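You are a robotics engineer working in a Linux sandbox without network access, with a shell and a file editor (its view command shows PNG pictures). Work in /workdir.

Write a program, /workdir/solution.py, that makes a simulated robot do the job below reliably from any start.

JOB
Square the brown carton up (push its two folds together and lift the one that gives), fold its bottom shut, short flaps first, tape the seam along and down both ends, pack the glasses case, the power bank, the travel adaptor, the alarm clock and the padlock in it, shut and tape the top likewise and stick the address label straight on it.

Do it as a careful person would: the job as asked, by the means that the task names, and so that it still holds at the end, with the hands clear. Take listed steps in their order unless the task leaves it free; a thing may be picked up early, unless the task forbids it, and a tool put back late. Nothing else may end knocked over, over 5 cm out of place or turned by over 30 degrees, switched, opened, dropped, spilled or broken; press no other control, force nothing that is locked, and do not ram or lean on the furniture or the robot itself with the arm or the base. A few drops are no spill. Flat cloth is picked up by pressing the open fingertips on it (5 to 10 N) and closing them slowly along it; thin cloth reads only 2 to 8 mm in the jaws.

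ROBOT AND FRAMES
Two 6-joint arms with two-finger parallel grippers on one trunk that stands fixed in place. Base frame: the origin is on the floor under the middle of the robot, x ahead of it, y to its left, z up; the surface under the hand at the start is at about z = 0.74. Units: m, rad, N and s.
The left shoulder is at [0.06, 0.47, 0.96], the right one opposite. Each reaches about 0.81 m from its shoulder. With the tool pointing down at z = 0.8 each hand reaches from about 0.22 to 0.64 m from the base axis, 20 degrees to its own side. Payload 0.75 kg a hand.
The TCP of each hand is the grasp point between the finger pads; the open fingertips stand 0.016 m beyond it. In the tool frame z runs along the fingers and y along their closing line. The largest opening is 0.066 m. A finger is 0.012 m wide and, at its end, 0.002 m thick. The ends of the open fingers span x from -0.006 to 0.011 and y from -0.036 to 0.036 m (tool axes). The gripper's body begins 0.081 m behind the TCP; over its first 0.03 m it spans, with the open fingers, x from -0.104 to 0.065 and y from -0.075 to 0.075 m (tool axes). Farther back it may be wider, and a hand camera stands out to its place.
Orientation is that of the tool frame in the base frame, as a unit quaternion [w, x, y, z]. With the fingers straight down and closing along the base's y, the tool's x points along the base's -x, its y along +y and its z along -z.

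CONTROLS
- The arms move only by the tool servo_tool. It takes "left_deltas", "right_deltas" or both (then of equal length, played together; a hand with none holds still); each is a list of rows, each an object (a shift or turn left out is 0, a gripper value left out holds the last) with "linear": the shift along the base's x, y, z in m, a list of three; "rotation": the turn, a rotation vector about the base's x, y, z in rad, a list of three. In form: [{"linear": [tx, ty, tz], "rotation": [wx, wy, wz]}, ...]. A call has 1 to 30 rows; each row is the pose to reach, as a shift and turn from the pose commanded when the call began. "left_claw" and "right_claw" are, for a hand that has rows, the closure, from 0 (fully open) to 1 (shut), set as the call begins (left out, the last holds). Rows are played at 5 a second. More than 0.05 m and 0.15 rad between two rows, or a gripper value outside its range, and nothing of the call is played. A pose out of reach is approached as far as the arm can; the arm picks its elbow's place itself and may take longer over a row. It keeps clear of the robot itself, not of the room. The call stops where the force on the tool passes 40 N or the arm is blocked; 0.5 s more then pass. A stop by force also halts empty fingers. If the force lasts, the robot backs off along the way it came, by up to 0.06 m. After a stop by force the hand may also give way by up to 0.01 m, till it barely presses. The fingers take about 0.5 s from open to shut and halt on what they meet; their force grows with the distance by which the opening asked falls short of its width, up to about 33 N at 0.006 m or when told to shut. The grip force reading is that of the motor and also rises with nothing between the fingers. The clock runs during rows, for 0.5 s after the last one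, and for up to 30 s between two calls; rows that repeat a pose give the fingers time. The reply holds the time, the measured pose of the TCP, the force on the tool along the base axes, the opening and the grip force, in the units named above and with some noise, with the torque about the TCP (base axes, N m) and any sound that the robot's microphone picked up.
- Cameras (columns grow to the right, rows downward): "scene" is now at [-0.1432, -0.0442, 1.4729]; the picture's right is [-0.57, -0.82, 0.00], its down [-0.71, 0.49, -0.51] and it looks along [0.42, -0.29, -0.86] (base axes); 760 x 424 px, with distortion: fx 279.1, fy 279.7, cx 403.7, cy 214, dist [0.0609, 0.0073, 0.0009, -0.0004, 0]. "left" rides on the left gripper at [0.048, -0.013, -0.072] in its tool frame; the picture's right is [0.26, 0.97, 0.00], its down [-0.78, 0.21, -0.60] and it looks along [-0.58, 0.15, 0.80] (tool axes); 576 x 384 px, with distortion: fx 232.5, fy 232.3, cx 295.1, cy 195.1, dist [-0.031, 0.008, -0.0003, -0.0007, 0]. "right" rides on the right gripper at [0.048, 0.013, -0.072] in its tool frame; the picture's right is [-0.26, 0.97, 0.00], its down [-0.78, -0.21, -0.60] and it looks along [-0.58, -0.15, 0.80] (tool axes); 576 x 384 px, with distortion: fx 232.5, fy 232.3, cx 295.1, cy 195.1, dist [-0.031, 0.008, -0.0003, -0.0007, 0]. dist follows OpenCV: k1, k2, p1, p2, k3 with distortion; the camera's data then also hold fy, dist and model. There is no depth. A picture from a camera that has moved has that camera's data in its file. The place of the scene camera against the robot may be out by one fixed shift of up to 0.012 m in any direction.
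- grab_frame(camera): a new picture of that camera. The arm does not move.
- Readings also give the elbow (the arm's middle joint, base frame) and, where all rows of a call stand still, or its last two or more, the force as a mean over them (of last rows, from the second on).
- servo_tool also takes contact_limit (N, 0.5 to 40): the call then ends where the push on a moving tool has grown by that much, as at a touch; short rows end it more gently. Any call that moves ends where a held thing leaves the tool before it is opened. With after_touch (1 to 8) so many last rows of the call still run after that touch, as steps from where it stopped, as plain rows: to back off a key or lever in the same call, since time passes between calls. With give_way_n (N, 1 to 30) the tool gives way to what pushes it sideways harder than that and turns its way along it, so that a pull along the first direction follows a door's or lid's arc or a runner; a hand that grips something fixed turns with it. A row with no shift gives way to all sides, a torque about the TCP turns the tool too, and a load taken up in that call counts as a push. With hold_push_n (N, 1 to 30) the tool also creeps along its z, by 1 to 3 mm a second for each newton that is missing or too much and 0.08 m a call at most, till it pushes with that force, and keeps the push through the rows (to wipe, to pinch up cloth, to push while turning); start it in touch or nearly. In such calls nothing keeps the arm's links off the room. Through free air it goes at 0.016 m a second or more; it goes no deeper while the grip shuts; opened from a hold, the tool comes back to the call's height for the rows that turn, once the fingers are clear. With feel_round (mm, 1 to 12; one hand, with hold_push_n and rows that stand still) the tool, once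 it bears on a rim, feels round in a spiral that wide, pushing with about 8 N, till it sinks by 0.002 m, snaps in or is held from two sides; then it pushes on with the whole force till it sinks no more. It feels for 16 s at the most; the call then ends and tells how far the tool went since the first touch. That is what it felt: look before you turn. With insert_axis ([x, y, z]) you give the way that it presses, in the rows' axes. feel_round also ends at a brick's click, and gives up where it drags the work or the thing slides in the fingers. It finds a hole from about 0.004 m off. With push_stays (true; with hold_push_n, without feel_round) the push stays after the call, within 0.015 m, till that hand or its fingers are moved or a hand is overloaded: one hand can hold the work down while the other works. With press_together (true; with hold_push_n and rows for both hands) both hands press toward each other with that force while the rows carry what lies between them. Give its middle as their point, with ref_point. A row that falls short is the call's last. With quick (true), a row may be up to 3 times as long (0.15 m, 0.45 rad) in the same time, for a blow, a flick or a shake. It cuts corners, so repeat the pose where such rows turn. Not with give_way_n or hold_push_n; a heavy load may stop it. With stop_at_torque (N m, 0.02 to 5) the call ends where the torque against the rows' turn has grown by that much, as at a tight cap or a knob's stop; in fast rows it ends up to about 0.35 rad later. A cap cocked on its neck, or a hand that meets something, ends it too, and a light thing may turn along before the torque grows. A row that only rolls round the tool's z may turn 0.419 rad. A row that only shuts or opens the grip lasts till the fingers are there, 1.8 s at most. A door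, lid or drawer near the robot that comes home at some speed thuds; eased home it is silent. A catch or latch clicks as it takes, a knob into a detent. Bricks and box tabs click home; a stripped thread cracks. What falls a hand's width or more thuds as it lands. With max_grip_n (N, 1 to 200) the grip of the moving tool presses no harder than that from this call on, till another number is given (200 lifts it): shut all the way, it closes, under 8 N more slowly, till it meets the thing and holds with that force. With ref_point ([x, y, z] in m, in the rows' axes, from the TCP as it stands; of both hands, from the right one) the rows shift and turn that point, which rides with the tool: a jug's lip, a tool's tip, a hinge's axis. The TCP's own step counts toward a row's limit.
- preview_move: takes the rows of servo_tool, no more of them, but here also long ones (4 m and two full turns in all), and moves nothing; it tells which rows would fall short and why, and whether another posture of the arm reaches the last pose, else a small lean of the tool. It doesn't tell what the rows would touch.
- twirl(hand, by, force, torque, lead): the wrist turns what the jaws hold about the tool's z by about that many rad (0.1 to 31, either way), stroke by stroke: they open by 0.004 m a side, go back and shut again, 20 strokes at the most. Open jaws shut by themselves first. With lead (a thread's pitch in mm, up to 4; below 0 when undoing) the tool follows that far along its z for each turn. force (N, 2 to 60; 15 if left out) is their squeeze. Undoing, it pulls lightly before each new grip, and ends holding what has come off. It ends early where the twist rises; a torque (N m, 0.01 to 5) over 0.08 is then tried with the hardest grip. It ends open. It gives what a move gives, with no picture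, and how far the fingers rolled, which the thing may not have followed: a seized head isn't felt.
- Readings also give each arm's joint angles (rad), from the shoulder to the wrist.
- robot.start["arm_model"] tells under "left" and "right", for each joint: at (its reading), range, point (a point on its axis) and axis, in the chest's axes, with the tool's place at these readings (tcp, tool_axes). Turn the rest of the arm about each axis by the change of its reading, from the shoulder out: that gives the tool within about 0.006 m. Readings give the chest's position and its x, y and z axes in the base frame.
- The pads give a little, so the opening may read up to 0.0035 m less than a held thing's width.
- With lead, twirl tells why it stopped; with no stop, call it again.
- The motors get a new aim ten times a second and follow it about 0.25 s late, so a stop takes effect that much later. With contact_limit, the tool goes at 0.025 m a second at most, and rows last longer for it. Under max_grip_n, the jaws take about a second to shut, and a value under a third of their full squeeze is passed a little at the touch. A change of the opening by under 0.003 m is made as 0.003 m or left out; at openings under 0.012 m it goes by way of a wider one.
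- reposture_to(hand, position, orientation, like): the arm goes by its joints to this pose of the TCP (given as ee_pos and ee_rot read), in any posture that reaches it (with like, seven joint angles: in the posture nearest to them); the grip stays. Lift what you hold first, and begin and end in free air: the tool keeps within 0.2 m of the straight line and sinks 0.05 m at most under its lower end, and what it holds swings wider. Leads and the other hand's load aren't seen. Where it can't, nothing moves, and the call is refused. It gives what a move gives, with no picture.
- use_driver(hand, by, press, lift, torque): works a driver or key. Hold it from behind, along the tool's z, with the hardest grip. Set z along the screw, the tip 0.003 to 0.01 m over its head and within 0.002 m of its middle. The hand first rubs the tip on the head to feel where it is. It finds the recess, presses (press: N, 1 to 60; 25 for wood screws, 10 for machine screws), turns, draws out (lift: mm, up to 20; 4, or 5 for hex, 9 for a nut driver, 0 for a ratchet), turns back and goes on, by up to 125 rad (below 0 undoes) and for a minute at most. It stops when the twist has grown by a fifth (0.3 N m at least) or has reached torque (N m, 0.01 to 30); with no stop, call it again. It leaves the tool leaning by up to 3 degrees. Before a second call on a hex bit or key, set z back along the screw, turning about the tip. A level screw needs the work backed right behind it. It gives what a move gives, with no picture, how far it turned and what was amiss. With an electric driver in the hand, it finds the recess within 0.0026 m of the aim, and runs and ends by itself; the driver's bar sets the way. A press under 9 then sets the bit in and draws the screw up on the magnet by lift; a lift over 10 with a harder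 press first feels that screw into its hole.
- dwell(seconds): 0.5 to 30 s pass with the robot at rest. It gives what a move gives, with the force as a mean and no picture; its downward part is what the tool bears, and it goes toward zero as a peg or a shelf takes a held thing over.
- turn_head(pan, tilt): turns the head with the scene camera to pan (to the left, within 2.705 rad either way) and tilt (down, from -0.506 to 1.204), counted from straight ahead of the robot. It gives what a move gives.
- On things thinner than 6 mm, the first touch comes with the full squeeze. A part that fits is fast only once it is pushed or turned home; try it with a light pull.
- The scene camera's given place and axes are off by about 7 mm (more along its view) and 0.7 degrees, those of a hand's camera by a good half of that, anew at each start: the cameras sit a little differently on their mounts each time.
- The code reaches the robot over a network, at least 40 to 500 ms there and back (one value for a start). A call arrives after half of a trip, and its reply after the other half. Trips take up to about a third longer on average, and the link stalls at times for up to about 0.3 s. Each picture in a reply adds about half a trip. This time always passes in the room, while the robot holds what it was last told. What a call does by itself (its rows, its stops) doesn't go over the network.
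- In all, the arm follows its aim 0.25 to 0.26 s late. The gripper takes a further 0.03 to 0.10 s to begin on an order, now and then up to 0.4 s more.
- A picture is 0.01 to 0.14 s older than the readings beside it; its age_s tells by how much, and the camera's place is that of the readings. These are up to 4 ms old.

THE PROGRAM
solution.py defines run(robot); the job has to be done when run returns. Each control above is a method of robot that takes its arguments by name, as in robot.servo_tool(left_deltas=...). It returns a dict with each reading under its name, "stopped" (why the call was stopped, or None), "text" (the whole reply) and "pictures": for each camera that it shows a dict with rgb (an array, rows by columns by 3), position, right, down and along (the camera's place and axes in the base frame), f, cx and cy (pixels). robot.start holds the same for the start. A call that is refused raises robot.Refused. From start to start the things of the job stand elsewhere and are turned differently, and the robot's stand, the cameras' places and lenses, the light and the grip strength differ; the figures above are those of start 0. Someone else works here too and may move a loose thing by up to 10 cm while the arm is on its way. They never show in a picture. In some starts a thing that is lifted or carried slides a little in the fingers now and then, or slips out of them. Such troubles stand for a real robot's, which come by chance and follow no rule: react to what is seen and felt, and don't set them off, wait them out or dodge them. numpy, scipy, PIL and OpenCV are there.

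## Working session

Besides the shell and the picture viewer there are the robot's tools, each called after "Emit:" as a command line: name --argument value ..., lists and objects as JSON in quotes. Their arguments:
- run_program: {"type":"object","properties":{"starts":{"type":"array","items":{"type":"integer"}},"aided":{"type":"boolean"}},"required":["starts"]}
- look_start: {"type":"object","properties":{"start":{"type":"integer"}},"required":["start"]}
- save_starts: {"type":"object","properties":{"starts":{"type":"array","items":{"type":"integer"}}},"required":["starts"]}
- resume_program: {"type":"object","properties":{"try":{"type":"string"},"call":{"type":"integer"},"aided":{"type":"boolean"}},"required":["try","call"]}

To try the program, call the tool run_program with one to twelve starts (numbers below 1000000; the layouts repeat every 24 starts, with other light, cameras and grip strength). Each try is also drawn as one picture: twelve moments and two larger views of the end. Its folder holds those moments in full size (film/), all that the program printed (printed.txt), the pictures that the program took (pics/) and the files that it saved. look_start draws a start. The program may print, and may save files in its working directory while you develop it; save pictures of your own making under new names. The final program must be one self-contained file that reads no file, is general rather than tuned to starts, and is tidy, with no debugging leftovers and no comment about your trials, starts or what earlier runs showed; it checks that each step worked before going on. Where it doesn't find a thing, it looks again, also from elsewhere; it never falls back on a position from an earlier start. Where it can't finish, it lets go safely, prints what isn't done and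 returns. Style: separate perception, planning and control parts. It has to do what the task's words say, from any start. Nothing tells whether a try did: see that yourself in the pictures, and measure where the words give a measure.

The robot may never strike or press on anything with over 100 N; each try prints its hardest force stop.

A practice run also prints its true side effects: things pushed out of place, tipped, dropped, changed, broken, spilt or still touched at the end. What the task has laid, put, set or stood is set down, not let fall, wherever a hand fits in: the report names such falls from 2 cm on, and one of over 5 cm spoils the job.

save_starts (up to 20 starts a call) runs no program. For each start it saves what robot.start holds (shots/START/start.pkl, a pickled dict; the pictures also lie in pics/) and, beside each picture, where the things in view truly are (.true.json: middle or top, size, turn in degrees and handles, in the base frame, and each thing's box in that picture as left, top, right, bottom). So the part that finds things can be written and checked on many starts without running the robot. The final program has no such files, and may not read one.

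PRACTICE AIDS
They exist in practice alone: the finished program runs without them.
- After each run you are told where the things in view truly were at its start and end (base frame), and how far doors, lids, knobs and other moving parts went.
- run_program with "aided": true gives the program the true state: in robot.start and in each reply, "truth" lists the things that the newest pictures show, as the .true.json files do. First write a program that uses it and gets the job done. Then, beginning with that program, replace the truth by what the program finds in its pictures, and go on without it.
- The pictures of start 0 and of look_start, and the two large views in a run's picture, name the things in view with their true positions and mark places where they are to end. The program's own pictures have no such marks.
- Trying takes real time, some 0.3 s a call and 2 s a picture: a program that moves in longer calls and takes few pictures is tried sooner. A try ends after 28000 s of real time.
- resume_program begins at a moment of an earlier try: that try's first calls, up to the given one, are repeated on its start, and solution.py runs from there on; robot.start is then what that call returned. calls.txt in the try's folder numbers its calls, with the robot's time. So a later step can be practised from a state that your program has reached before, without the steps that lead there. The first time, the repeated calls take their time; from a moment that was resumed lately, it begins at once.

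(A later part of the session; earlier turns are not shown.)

View /workdir/tmp/v.png

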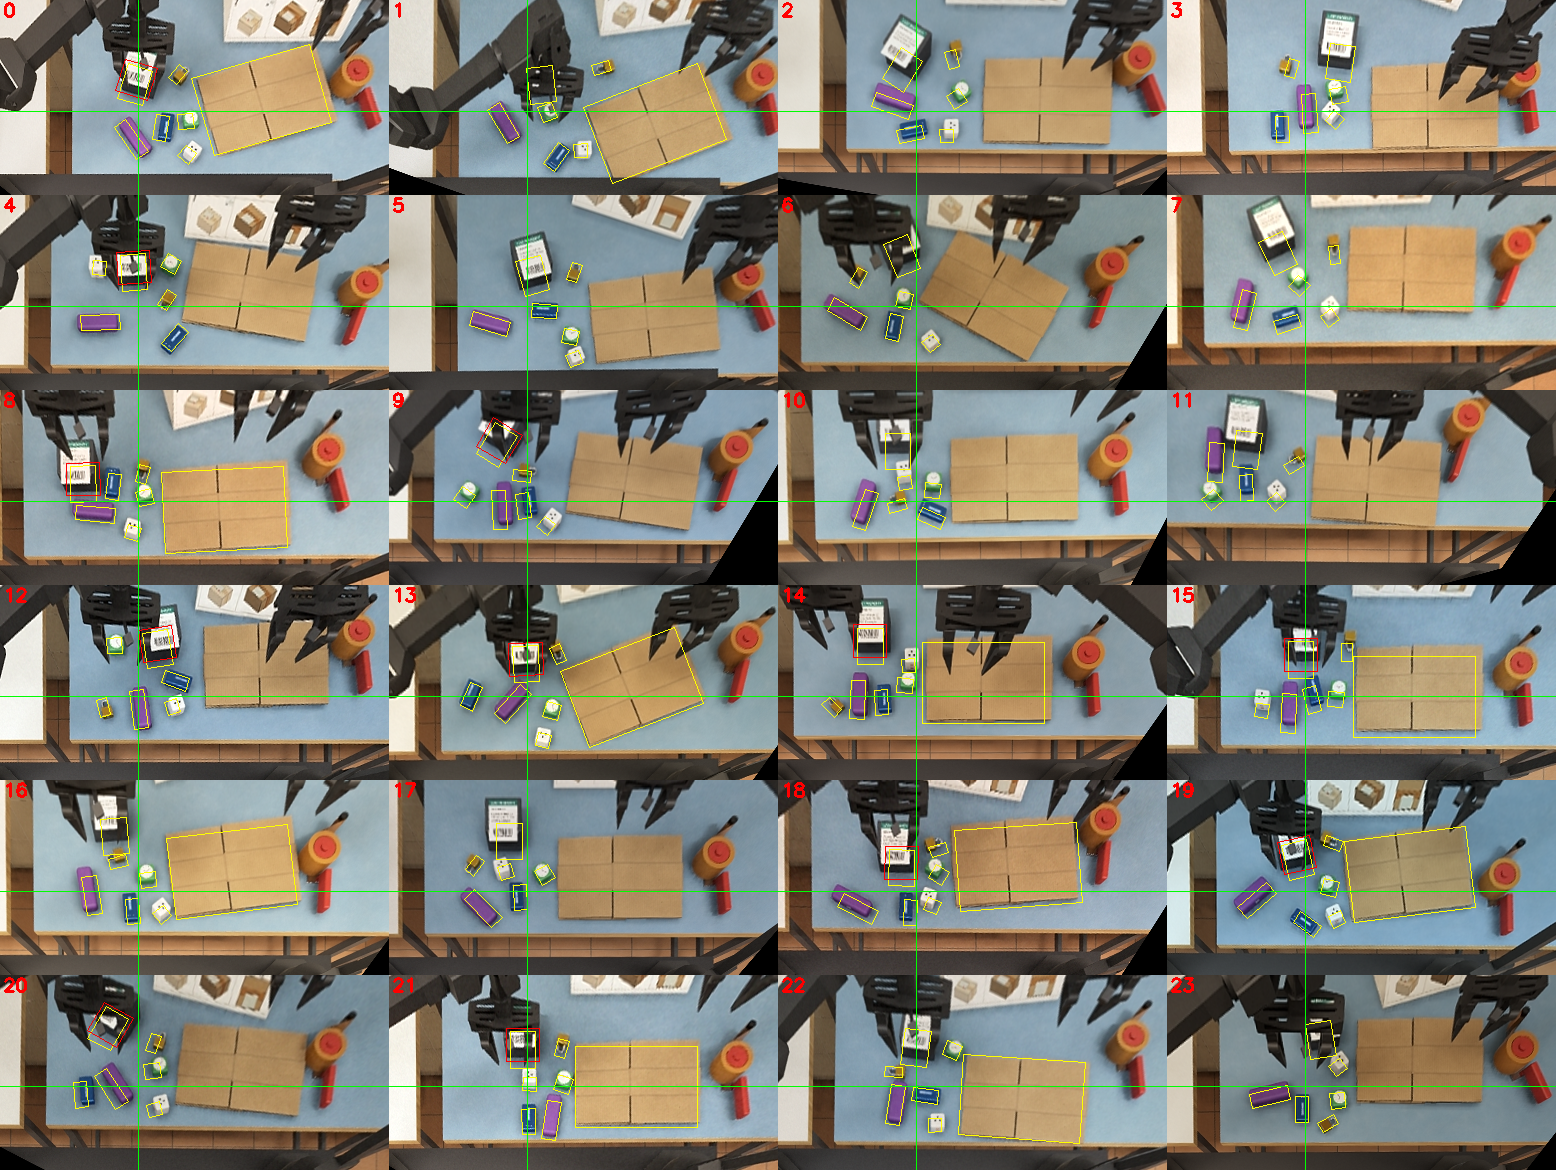

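```bash
cd /workdir && ls dev && wc -l dev/*.py
```

```text
__pycache__
calib0.py
calib1.py
calib2.py
calib3.py
dry
exp_flap1.py
exp_flap2.py
exp_flap3.py
exp_flap4.py
exp_sq.py
exp_stand.py
exp_stand2.py
exp_stand3.py
exp_stand4.py
fing.py
gun.py
layouts.py
lib.py
log
ov.py
res
steps.py
view.py
   58 dev/calib0.py
   34 dev/calib1.py
   12 dev/calib2.py
   25 dev/calib3.py
   24 dev/exp_flap1.py
   14 dev/exp_flap2.py
   22 dev/exp_flap3.py
   20 dev/exp_flap4.py
   34 dev/exp_sq.py
   40 dev/exp_stand.py
   30 dev/exp_stand2.py
   20 dev/exp_stand3.py
   20 dev/exp_stand4.py
   39 dev/fing.py
   13 dev/gun.py
   19 dev/layouts.py
  239 dev/lib.py
   17 dev/ov.py
  111 dev/steps.py
   18 dev/view.py
  809 total
```

```bash
cd /workdir && cat dev/lib.py
```

```text
import numpy as np, pickle, os, time, json, cv2
from scipy.spatial.transform import Rotation as Rot
np.set_printoptions(precision=4,suppress=True,linewidth=160)
A=lambda *v: np.array(v,float)
def unit(v): v=np.asarray(v,float); return v/np.linalg.norm(v)
def rv(v): return Rot.from_rotvec(v).as_matrix()
def Rx(a): return rv([a,0,0])
def Ry(a): return rv([0,a,0])
def Rz(a): return rv([0,0,a])
def logR(R): return Rot.from_matrix(R).as_rotvec()
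def q_of(R):
    x,y,z,w=Rot.from_matrix(R).as_quat(); return [float(w),float(x),float(y),float(z)]
def R_of(q): return Rot.from_quat([q[1],q[2],q[3],q[0]]).as_matrix()
def frame(z,yhint):
    z=unit(z); y=np.array(yhint,float); y=unit(y-z*(y@z))
    return np.column_stack([np.cross(y,z),y,z])
def framex(z,xhint):
    z=unit(z); x=np.array(xhint,float); x=unit(x-z*(x@z))
    return np.column_stack([x,np.cross(z,x),z])
D=np.radians
SH={'left':A(0.06,0.47,0.96),'right':A(0.06,-0.47,0.96)}
SG={'left':A(-1,1,1,-1,1,-1),'right':A(1,1,1,1,1,1)}
LO=A(-3.05433,-1.81514,0.03491,-3.05433,-1.8326,-3.05433); HI=A(3.05433,1.22173,3.10669,3.05433,2.19911,3.05433)
LT=0.1997
def fk(h,q,full=False):
    q=np.asarray(q)*SG[h]
    R1=Rz(q[0]); R2=R1@Ry(q[1]); e=SH[h]+R2@A(0.0596,0,0.3); R3=R2@Ry(q[2]); w=e+R3@A(0,0,0.3)
    R4=R3@Rz(q[3]); R5=R4@Ry(q[4]); R=R5@Rz(q[5]); p=w+R@A(0,0,LT)
    if full: return p,R,e,w,[R1,R2,R3,R4,R5]
    return p,R
def ik(h,p,R):
    "all in-range solutions"
    w=p-R[:,2]*LT-SH[h]; q0=np.arctan2(w[1],w[0]); r=np.hypot(w[0],w[1]); d=np.hypot(r,w[2])
    L1=np.hypot(0.0596,0.3); a=np.arctan2(0.0596,0.3)
    c=(d*d-L1*L1-0.09)/(2*L1*0.3)
    if abs(c)>1: return []
    b=np.arccos(c); q2=b+a; q1=np.arctan2(r,w[2])-np.arctan2(0.3*np.sin(b),L1+0.3*np.cos(b))-a
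    M=(Rz(q0)@Ry(q1+q2)).T@R
    out=[]
    for s in (1,-1):
        q4=s*np.arccos(np.clip(M[2,2],-1,1)); q3=np.arctan2(s*M[1,2],s*M[0,2]); q5=np.arctan2(s*M[2,1],-s*M[2,0])
        q=A(q0,q1,q2,q3,q4,q5)*SG[h]
        if np.all(q>LO) and np.all(q<HI): out.append(q)
    return out
def q7(q): return [float(x) for x in (q[0],q[1],0,q[2],q[3],q[4],q[5])]
def q6(q): return A(q[0],q[1],q[3],q[4],q[5],q[6])
def jaxes(h,q):
    p,R,e,w,Rs=fk(h,q,True); s=SG[h]
    ax=[A(0,0,1),Rs[0][:,1],Rs[1][:,1],Rs[2][:,2],Rs[3][:,1],R[:,2]]; pt=[SH[h],SH[h],e,w,w,w]
    return p,R,e,w,np.array([a*x for a,x in zip(ax,s)]),np.array(pt)
def gtorque(h,q,load=None):
    p,R,e,w,ax,pt=jaxes(h,q)
    ms=[(0.8,SH[h]+(e-SH[h])*0.7,2),(0.32,e+(w-e)*0.35,3),(0.41,e+(w-e)*0.83,4),(0.115,w+R[:,2]*0.047,5),(0.55,w+R@A(-0.012,0,0.1),6)]
    if load: ms.append((load[0],p+R@load[1],6))
    t=np.zeros(6)
    for m,c,n in ms: t[:n]+=(np.cross(c-pt[:n],A(0,0,-9.81*m))*ax[:n]).sum(1)
    return t
SAG=A(0.011,0.003,0.0026,0.013,0.013,0.03); COMP=A(0.011,0.0038,0.0044,0.013,0.013,0.096)
def near(h,p,R,q):
    s=ik(h,p,R)
    if not s: raise ValueError(f'no ik {h} {p} {R[:,2]}')
    return min(s,key=lambda x:np.abs(x-q).sum())
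def branch(k,poses,q0):
    best=[]
    for q in ik(k,*poses[0]):
        qq=q; m=9
        for (p0,R0),(p1,R1) in zip(poses,poses[1:]):
            for f in np.linspace(0,1,9)[1:]:
                S=ik(k,p0+f*(p1-p0),rv(f*logR(R1@R0.T))@R0)
                q2=min(S,key=lambda x:np.abs(x-qq).sum()) if S else qq+9
                m=min(m,(q2-LO).min(),(HI-q2).min(),1.2-np.abs(q2-qq).max()); qq=q2
        best.append((min(m,0.15)-0.001*np.abs(q-q0).sum(),q))
    if not best: raise ValueError(f'no ik {k} {poses[0]}')
    m,q=max(best,key=lambda x:x[0])
    if m<0: import sys; sys.stderr.write(f'no clean branch {k} {m}\n')
    return q
OFF14={'right':D([-1.38,-0.1,0.1,4.5,-0.42,-0.15]),'left':D([-0.05,0.05,-0.35,-0.34,0.67,-2.4])}
MOUNT14={'right':np.r_[D([-0.41,-0.37,0.13]),0.0047,0.0001,-0.0033],'left':np.r_[D([-0.14,-0.25,0.33]),0,-0.0003,0.0044]}
class Hand: pass
class Bot:
    def __init__(s,robot,state=None):
        s.r=robot; s.h={k:Hand() for k in SH}; s.n=0; s.truth={}; s.log=[]; s.heard=[]; s.clock=0; s.vars={}
        for k in SH: s.h[k].off=OFF14[k]
        if state: s.load(state)
        else:
            s.take(robot.start)
            for k,h in s.h.items():
                h.cp,h.cR=h.rp.copy(),h.rR.copy(); h.dp,h.dR=h.p,h.R; h.dq=h.q+h.off; h.dir=np.zeros(6); h.load=None
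    def load(s,state):
        d=pickle.load(open(state,'rb')); s.n=d['n']; s.truth=d['truth']; s.vars=d['vars']; s.clock=d['clock']
        for k in SH: s.h[k].__dict__.update(d[k])
    def save(s):
        os.makedirs('st',exist_ok=True)
        pickle.dump({'n':s.n,'truth':s.truth,'vars':s.vars,'clock':s.clock,**{k:s.h[k].__dict__ for k in SH}},open(f'st/{s.n}.pkl','wb'))
    def take(s,r):
        for t in r.get('truth',[]): s.truth[t['name']]=dict(t,n=s.n)
        s.last=r
        if 'left_ee_pos' not in r: return
        s.clock=r['clock']
        for k,h in s.h.items():
            h.q=q6(r[k+'_joint angles']); h.rp=A(*r[k+'_ee_pos']); h.rR=R_of(r[k+'_ee_rot']); p0,R0=fk(k,h.q); h.p,h.R=fk(k,h.q+h.off); h.p=h.p+h.rp-p0; h.f=A(*r[k+'_wrist_force']); h.t=A(*r[k+'_ft_torque'])
            h.open=r[k+'_opening']; h.grip=r[k+'_gripper_force']
    def call(s,name,**kw):
        s.n+=1
        try: r=getattr(s.r,name)(**kw)
        except s.r.Refused as e:
            print('REFUSED',name,e); s.save(); raise
        s.take(r)
        for l in r['text'].split('\n'):
            if l.startswith('heard') or 'leant' in l: print('   >>',s.n,l); s.heard.append((s.n,l))
        return r
    def show(s,hs,tag=''):
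        for k in hs:
            h=s.h[k]; print(f'[{s.n} t={s.clock}] {tag} {k[0]} p={h.p.round(3)} err={((h.p-h.dp)*1000).round(1)} rerr={np.degrees(logR(h.R@h.dR.T)).round(1)} f={h.f} op={h.open} g={h.grip}'+(f' STOP {s.last["stopped"]}' if s.last.get('stopped') else ''))
        for l in s.last['text'].split('\n'):
            if not l.startswith(('heard','stops so far','clock','left_','right_','chest','head','left joints','right joints')): print('   >>',l)
    def aim(s,k,p,R,q=None):
        h=s.h[k]; q=near(k,p,R,h.dq) if q is None else q
        h.dir=np.clip(h.dir+(q-h.dq)/0.003,-1,1); h.dq=q; h.dp,h.dR=p,R
        g=gtorque(k,q,h.load); fr=A(2,5+1.3*abs(g[1]),3+1.3*abs(g[2]),3,3,3)*1e-3*0.85
        g0=gtorque(k,q); qc=q-h.off-SAG*g0-COMP*(g-g0)+fr*h.dir
        F=getattr(h,'F',None)
        if F is not None:
            h.Fn=getattr(h,'Fn',np.zeros(3)); d=F-h.Fn; h.Fn=h.Fn+d*min(1,getattr(h,'Frate',2.5)/(np.linalg.norm(d)+1e-9))
            _,_,_,_,ax,pt=jaxes(k,q); qc=qc+COMP*(np.cross(p+R@getattr(h,'Fat',np.zeros(3))-pt,h.Fn)*ax).sum(1)
        return qc
    def jump(s,k,p,R,like=None,then=[]):
        p=A(*p); h=s.h[k]
        if then: like=branch(k,[(p,R)]+then,h.dq)
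        qc=s.aim(k,p,R,like); cp,cR=fk(k,qc)
        r=s.call('reposture_to',hand=k,position=cp.tolist(),orientation=q_of(cR),like=q7(qc))
        h.cp,h.cR=cp,cR; s.show([k],'jump'); s.save(); return r
    def glide(s,k,p,R,like=None,then=[],v=0.15,w=0.6):
        h=s.h[k]; q=branch(k,[(p,R)]+then,h.dq) if then else near(k,p,R,h.dq if like is None else like); q0=h.dq
        P=[fk(k,q0+t*(q-q0)) for t in np.linspace(0,1,41)]
        T=max(max(np.linalg.norm(a[0]-c[0])/v,np.linalg.norm(logR(a[1]@c[1].T))/w) for a,c in zip(P,P[1:]))*40
        n=int(np.ceil(max(T,np.abs(q-q0).max()/0.8)/0.2))
        r=s.rows({k:[fk(k,q0+t*(q-q0)) for t in np.linspace(0,1,n+1)[1:]]}); print('   glide dq',np.degrees(h.q+h.off-q).round(1)); return r
    def rows(s,paths,claw={},quiet=False,**kw):
        "paths: hand -> list of poses (one per row)"
        n=max(len(v) for v in paths.values())
        for i in range(0,n,30):
            a=dict(kw)
            for k,v in paths.items():
                h=s.h[k]; v=[fk(k,s.aim(k,A(*p),R)) for p,R in (v+[v[-1]]*(n-len(v)))[i:i+30]]
                a[k+'_deltas']=[{'linear':(p-h.cp).tolist(),'rotation':logR(R@h.cR.T).tolist()} for p,R in v]
                if k in claw and i==0: a[k+'_claw']=float(claw[k])
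                h.np_,h.nR=v[-1]
            r=s.call('servo_tool',**a)
            for k in paths: h=s.h[k]; h.cp,h.cR=A(*h.np_),h.nR
            if not quiet or r['stopped']: s.show(paths,'rows')
            if r['stopped']:
                for k in paths:
                    h=s.h[k]; h.dp,h.dR,h.dq=h.p,h.R,h.q+h.off; h.dir=np.zeros(6); h.cp,h.cR=h.rp,h.rR; h.Fn=np.zeros(3)
            s.save()
            if r['stopped']: break
        return r
    def move(s,left=None,right=None,v=0.15,w=0.6,claw={},**kw):
        "each hand: a pose or list of way poses; (p,None) keeps the turn"
        W={k:(x if isinstance(x,list) else [x]) for k,x in (('left',left),('right',right)) if x is not None}
        m=max(len(x) for x in W.values()); cur={k:(s.h[k].dp,s.h[k].dR) for k in W}
        dense={k:[cur[k]] for k in W}; T=[0]
        for j in range(m):
            t=1e-4
            for k in W:
                p,R=W[k][min(j,len(W[k])-1)]; p0,R0=dense[k][-1]
                p=p0 if p is None else A(*p); R=R0 if R is None else R
                dense[k].append((p,R)); t=max(t,np.linalg.norm(p-p0)/v,np.linalg.norm(logR(R@R0.T))/w)
            T.append(T[-1]+t)
        n=max(1,int(np.ceil(T[-1]/0.2))); paths={k:[] for k in W}
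        for t in np.linspace(0,T[-1],n+1)[1:]:
            j=min(np.searchsorted(T,t),m); f=(t-T[j-1])/(T[j]-T[j-1])
            for k in W:
                (p0,R0),(p1,R1)=dense[k][j-1],dense[k][j]
                paths[k].append((p0+f*(p1-p0),rv(f*logR(R1@R0.T))@R0))
        return s.rows(paths,claw,**kw)
    def grip(s,k,c,n=3,**kw):
        h=s.h[k]; return s.rows({k:[(h.dp,h.dR)]*n},{k:c},**kw)
    def pic(s,c,tag=None):
        r=s.call('grab_frame',camera=c); s.save(); p=dict(r['pictures'][c])
        if c in SH:
            h=s.h[c]; p0,R0=fk(c,h.q); p1,R1=fk(c,h.q+h.off); m=MOUNT14[c]; Q=R1@rv(m[:3])@R0.T; p['raw']={a:p[a] for a in('position','right','down','along')}
            p['position']=p1+R1@(R0.T@(p['position']-p0)+m[3:])
            for a in('right','down','along'): p[a]=Q@p[a]
        os.makedirs('my',exist_ok=True)
        name=f'my/{s.n:03d}_{c}'+(f'_{tag}' if tag else '')
        cv2.imwrite(name+'.png',p['rgb'][:,:,::-1]); pickle.dump({'pic':p,'truth':r.get('truth'),'hands':{k:dict(s.h[k].__dict__) for k in SH}},open(name+'.pkl','wb'))
        return p
    def head(s,pan,tilt):
        s.call('turn_head',pan=pan,tilt=tilt); s.save()
    def wait(s,t):
        s.call('dwell',seconds=t); s.save()
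    def carton(s,*only):
        out=[]; o2=[]
        for n,t in s.truth.items():
            if t['n']!=s.n: continue
            if 'now' in t: out.append(f"{n.replace('brown carton ','').replace(' flap','').replace(' wall','').replace(' bottom','B').replace(' top','T')}={t['now']:g}")
            elif n=='brown carton' or any(o in n for o in only) or ('tape' in n and 'gun' not in n): o2.append(f"{n.split()[-1]} {t.get('centre',t.get('top'))} yaw {t.get('yaw')} tilt {t.get('tilt')}")
        print('    T',' '.join(sorted(out)),'|','; '.join(o2))
    def see(s,c='scene',*only):
        s.pic(c); s.carton(*only)
def project(pic,P):
    P=np.atleast_2d(P)-pic['position']; x=P@pic['right']; y=P@pic['down']; z=P@pic['along']; x=x/z; y=y/z
    k1,k2,p1,p2,k3=pic['dist']; r2=x*x+y*y; g=1+k1*r2+k2*r2*r2+k3*r2**3
    return np.stack([pic['cx']+pic['f']*(x*g+2*p1*x*y+p2*(r2+2*x*x)),pic['cy']+pic['fy']*(y*g+p1*(r2+2*y*y)+2*p2*x*y)],1)
def rays(pic,uv):
    K=np.array([[pic['f'],0,pic['cx']],[0,pic['fy'],pic['cy']],[0,0,1]])
    n=cv2.undistortPoints(np.asarray(uv,float).reshape(-1,1,2),K,np.asarray(pic['dist'],float)).reshape(-1,2)
    return n[:,:1]*pic['right']+n[:,1:]*pic['down']+pic['along']
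def onz(pic,uv,z):
    d=rays(pic,uv); return pic['position']+d*((z-pic['position'][2])/d[:,2])[:,None]
def planeview(pic,o,ex,ey,rx,ry,res=0.0005,grid=0.02):
    xs=np.arange(rx[0],rx[1],res); ys=np.arange(ry[0],ry[1],res); X,Y=np.meshgrid(xs,ys)
    uv=project(pic,o+X.reshape(-1,1)*ex+Y.reshape(-1,1)*ey).astype(np.float32).reshape(*X.shape,2)
    im=cv2.remap(np.ascontiguousarray(pic['rgb'][:,:,::-1]),uv[...,0],uv[...,1],cv2.INTER_CUBIC)
    if grid:
        g=im.copy()
        for v in np.arange(np.ceil(rx[0]/grid),rx[1]/grid)*grid:
            u=int(round((v-rx[0])/res)); cv2.line(g,(u,0),(u,im.shape[0]),(0,255,255),1); cv2.putText(im,f'{v*100:.0f}',(u+2,10),0,0.38,(0,0,255),1)
        for v in np.arange(np.ceil(ry[0]/grid),ry[1]/grid)*grid:
            u=int(round((v-ry[0])/res)); cv2.line(g,(0,u),(im.shape[1],u),(0,255,255),1); cv2.putText(im,f'{v*100:.0f}',(0,u-2),0,0.38,(0,0,255),1)
        im=cv2.addWeighted(im,0.75,g,0.25,0)
    return im

def begin(robot,state=None):
    import sys,glob
    sys.stdout=open('log.txt','w',buffering=1)
    if state: state=glob.glob(f'/workdir/runs/{state[0]:03d}_*/st/{state[1]}.pkl')[0]
    return Bot(robot,state)
DOWN=frame([0,0,-1],[0,1,0])
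TIP=A(0.0037,0,0.016); Z=A(0,0,1)
def at(p,R,t=TIP): return (p-R@t,R)
def aimz(head,pitch): return A(np.cos(D(head))*np.cos(D(pitch)),np.sin(D(head))*np.cos(D(pitch)),-np.sin(D(pitch)))
def tool(head,pitch,roll=0):
    "z heading/pitch below horizontal; roll 0: closing axis level, D405 up"
    return Rz(D(head))@Ry(D(90+pitch))@Rz(D(roll))
def boxpose(b,z):
    t=b.truth['brown carton']; w=t['yaw']+90
    Y=Rz(D(w)); c=A(*t['centre'])+Y[:,0]*0.0995; c[2]=z; return c,w
```

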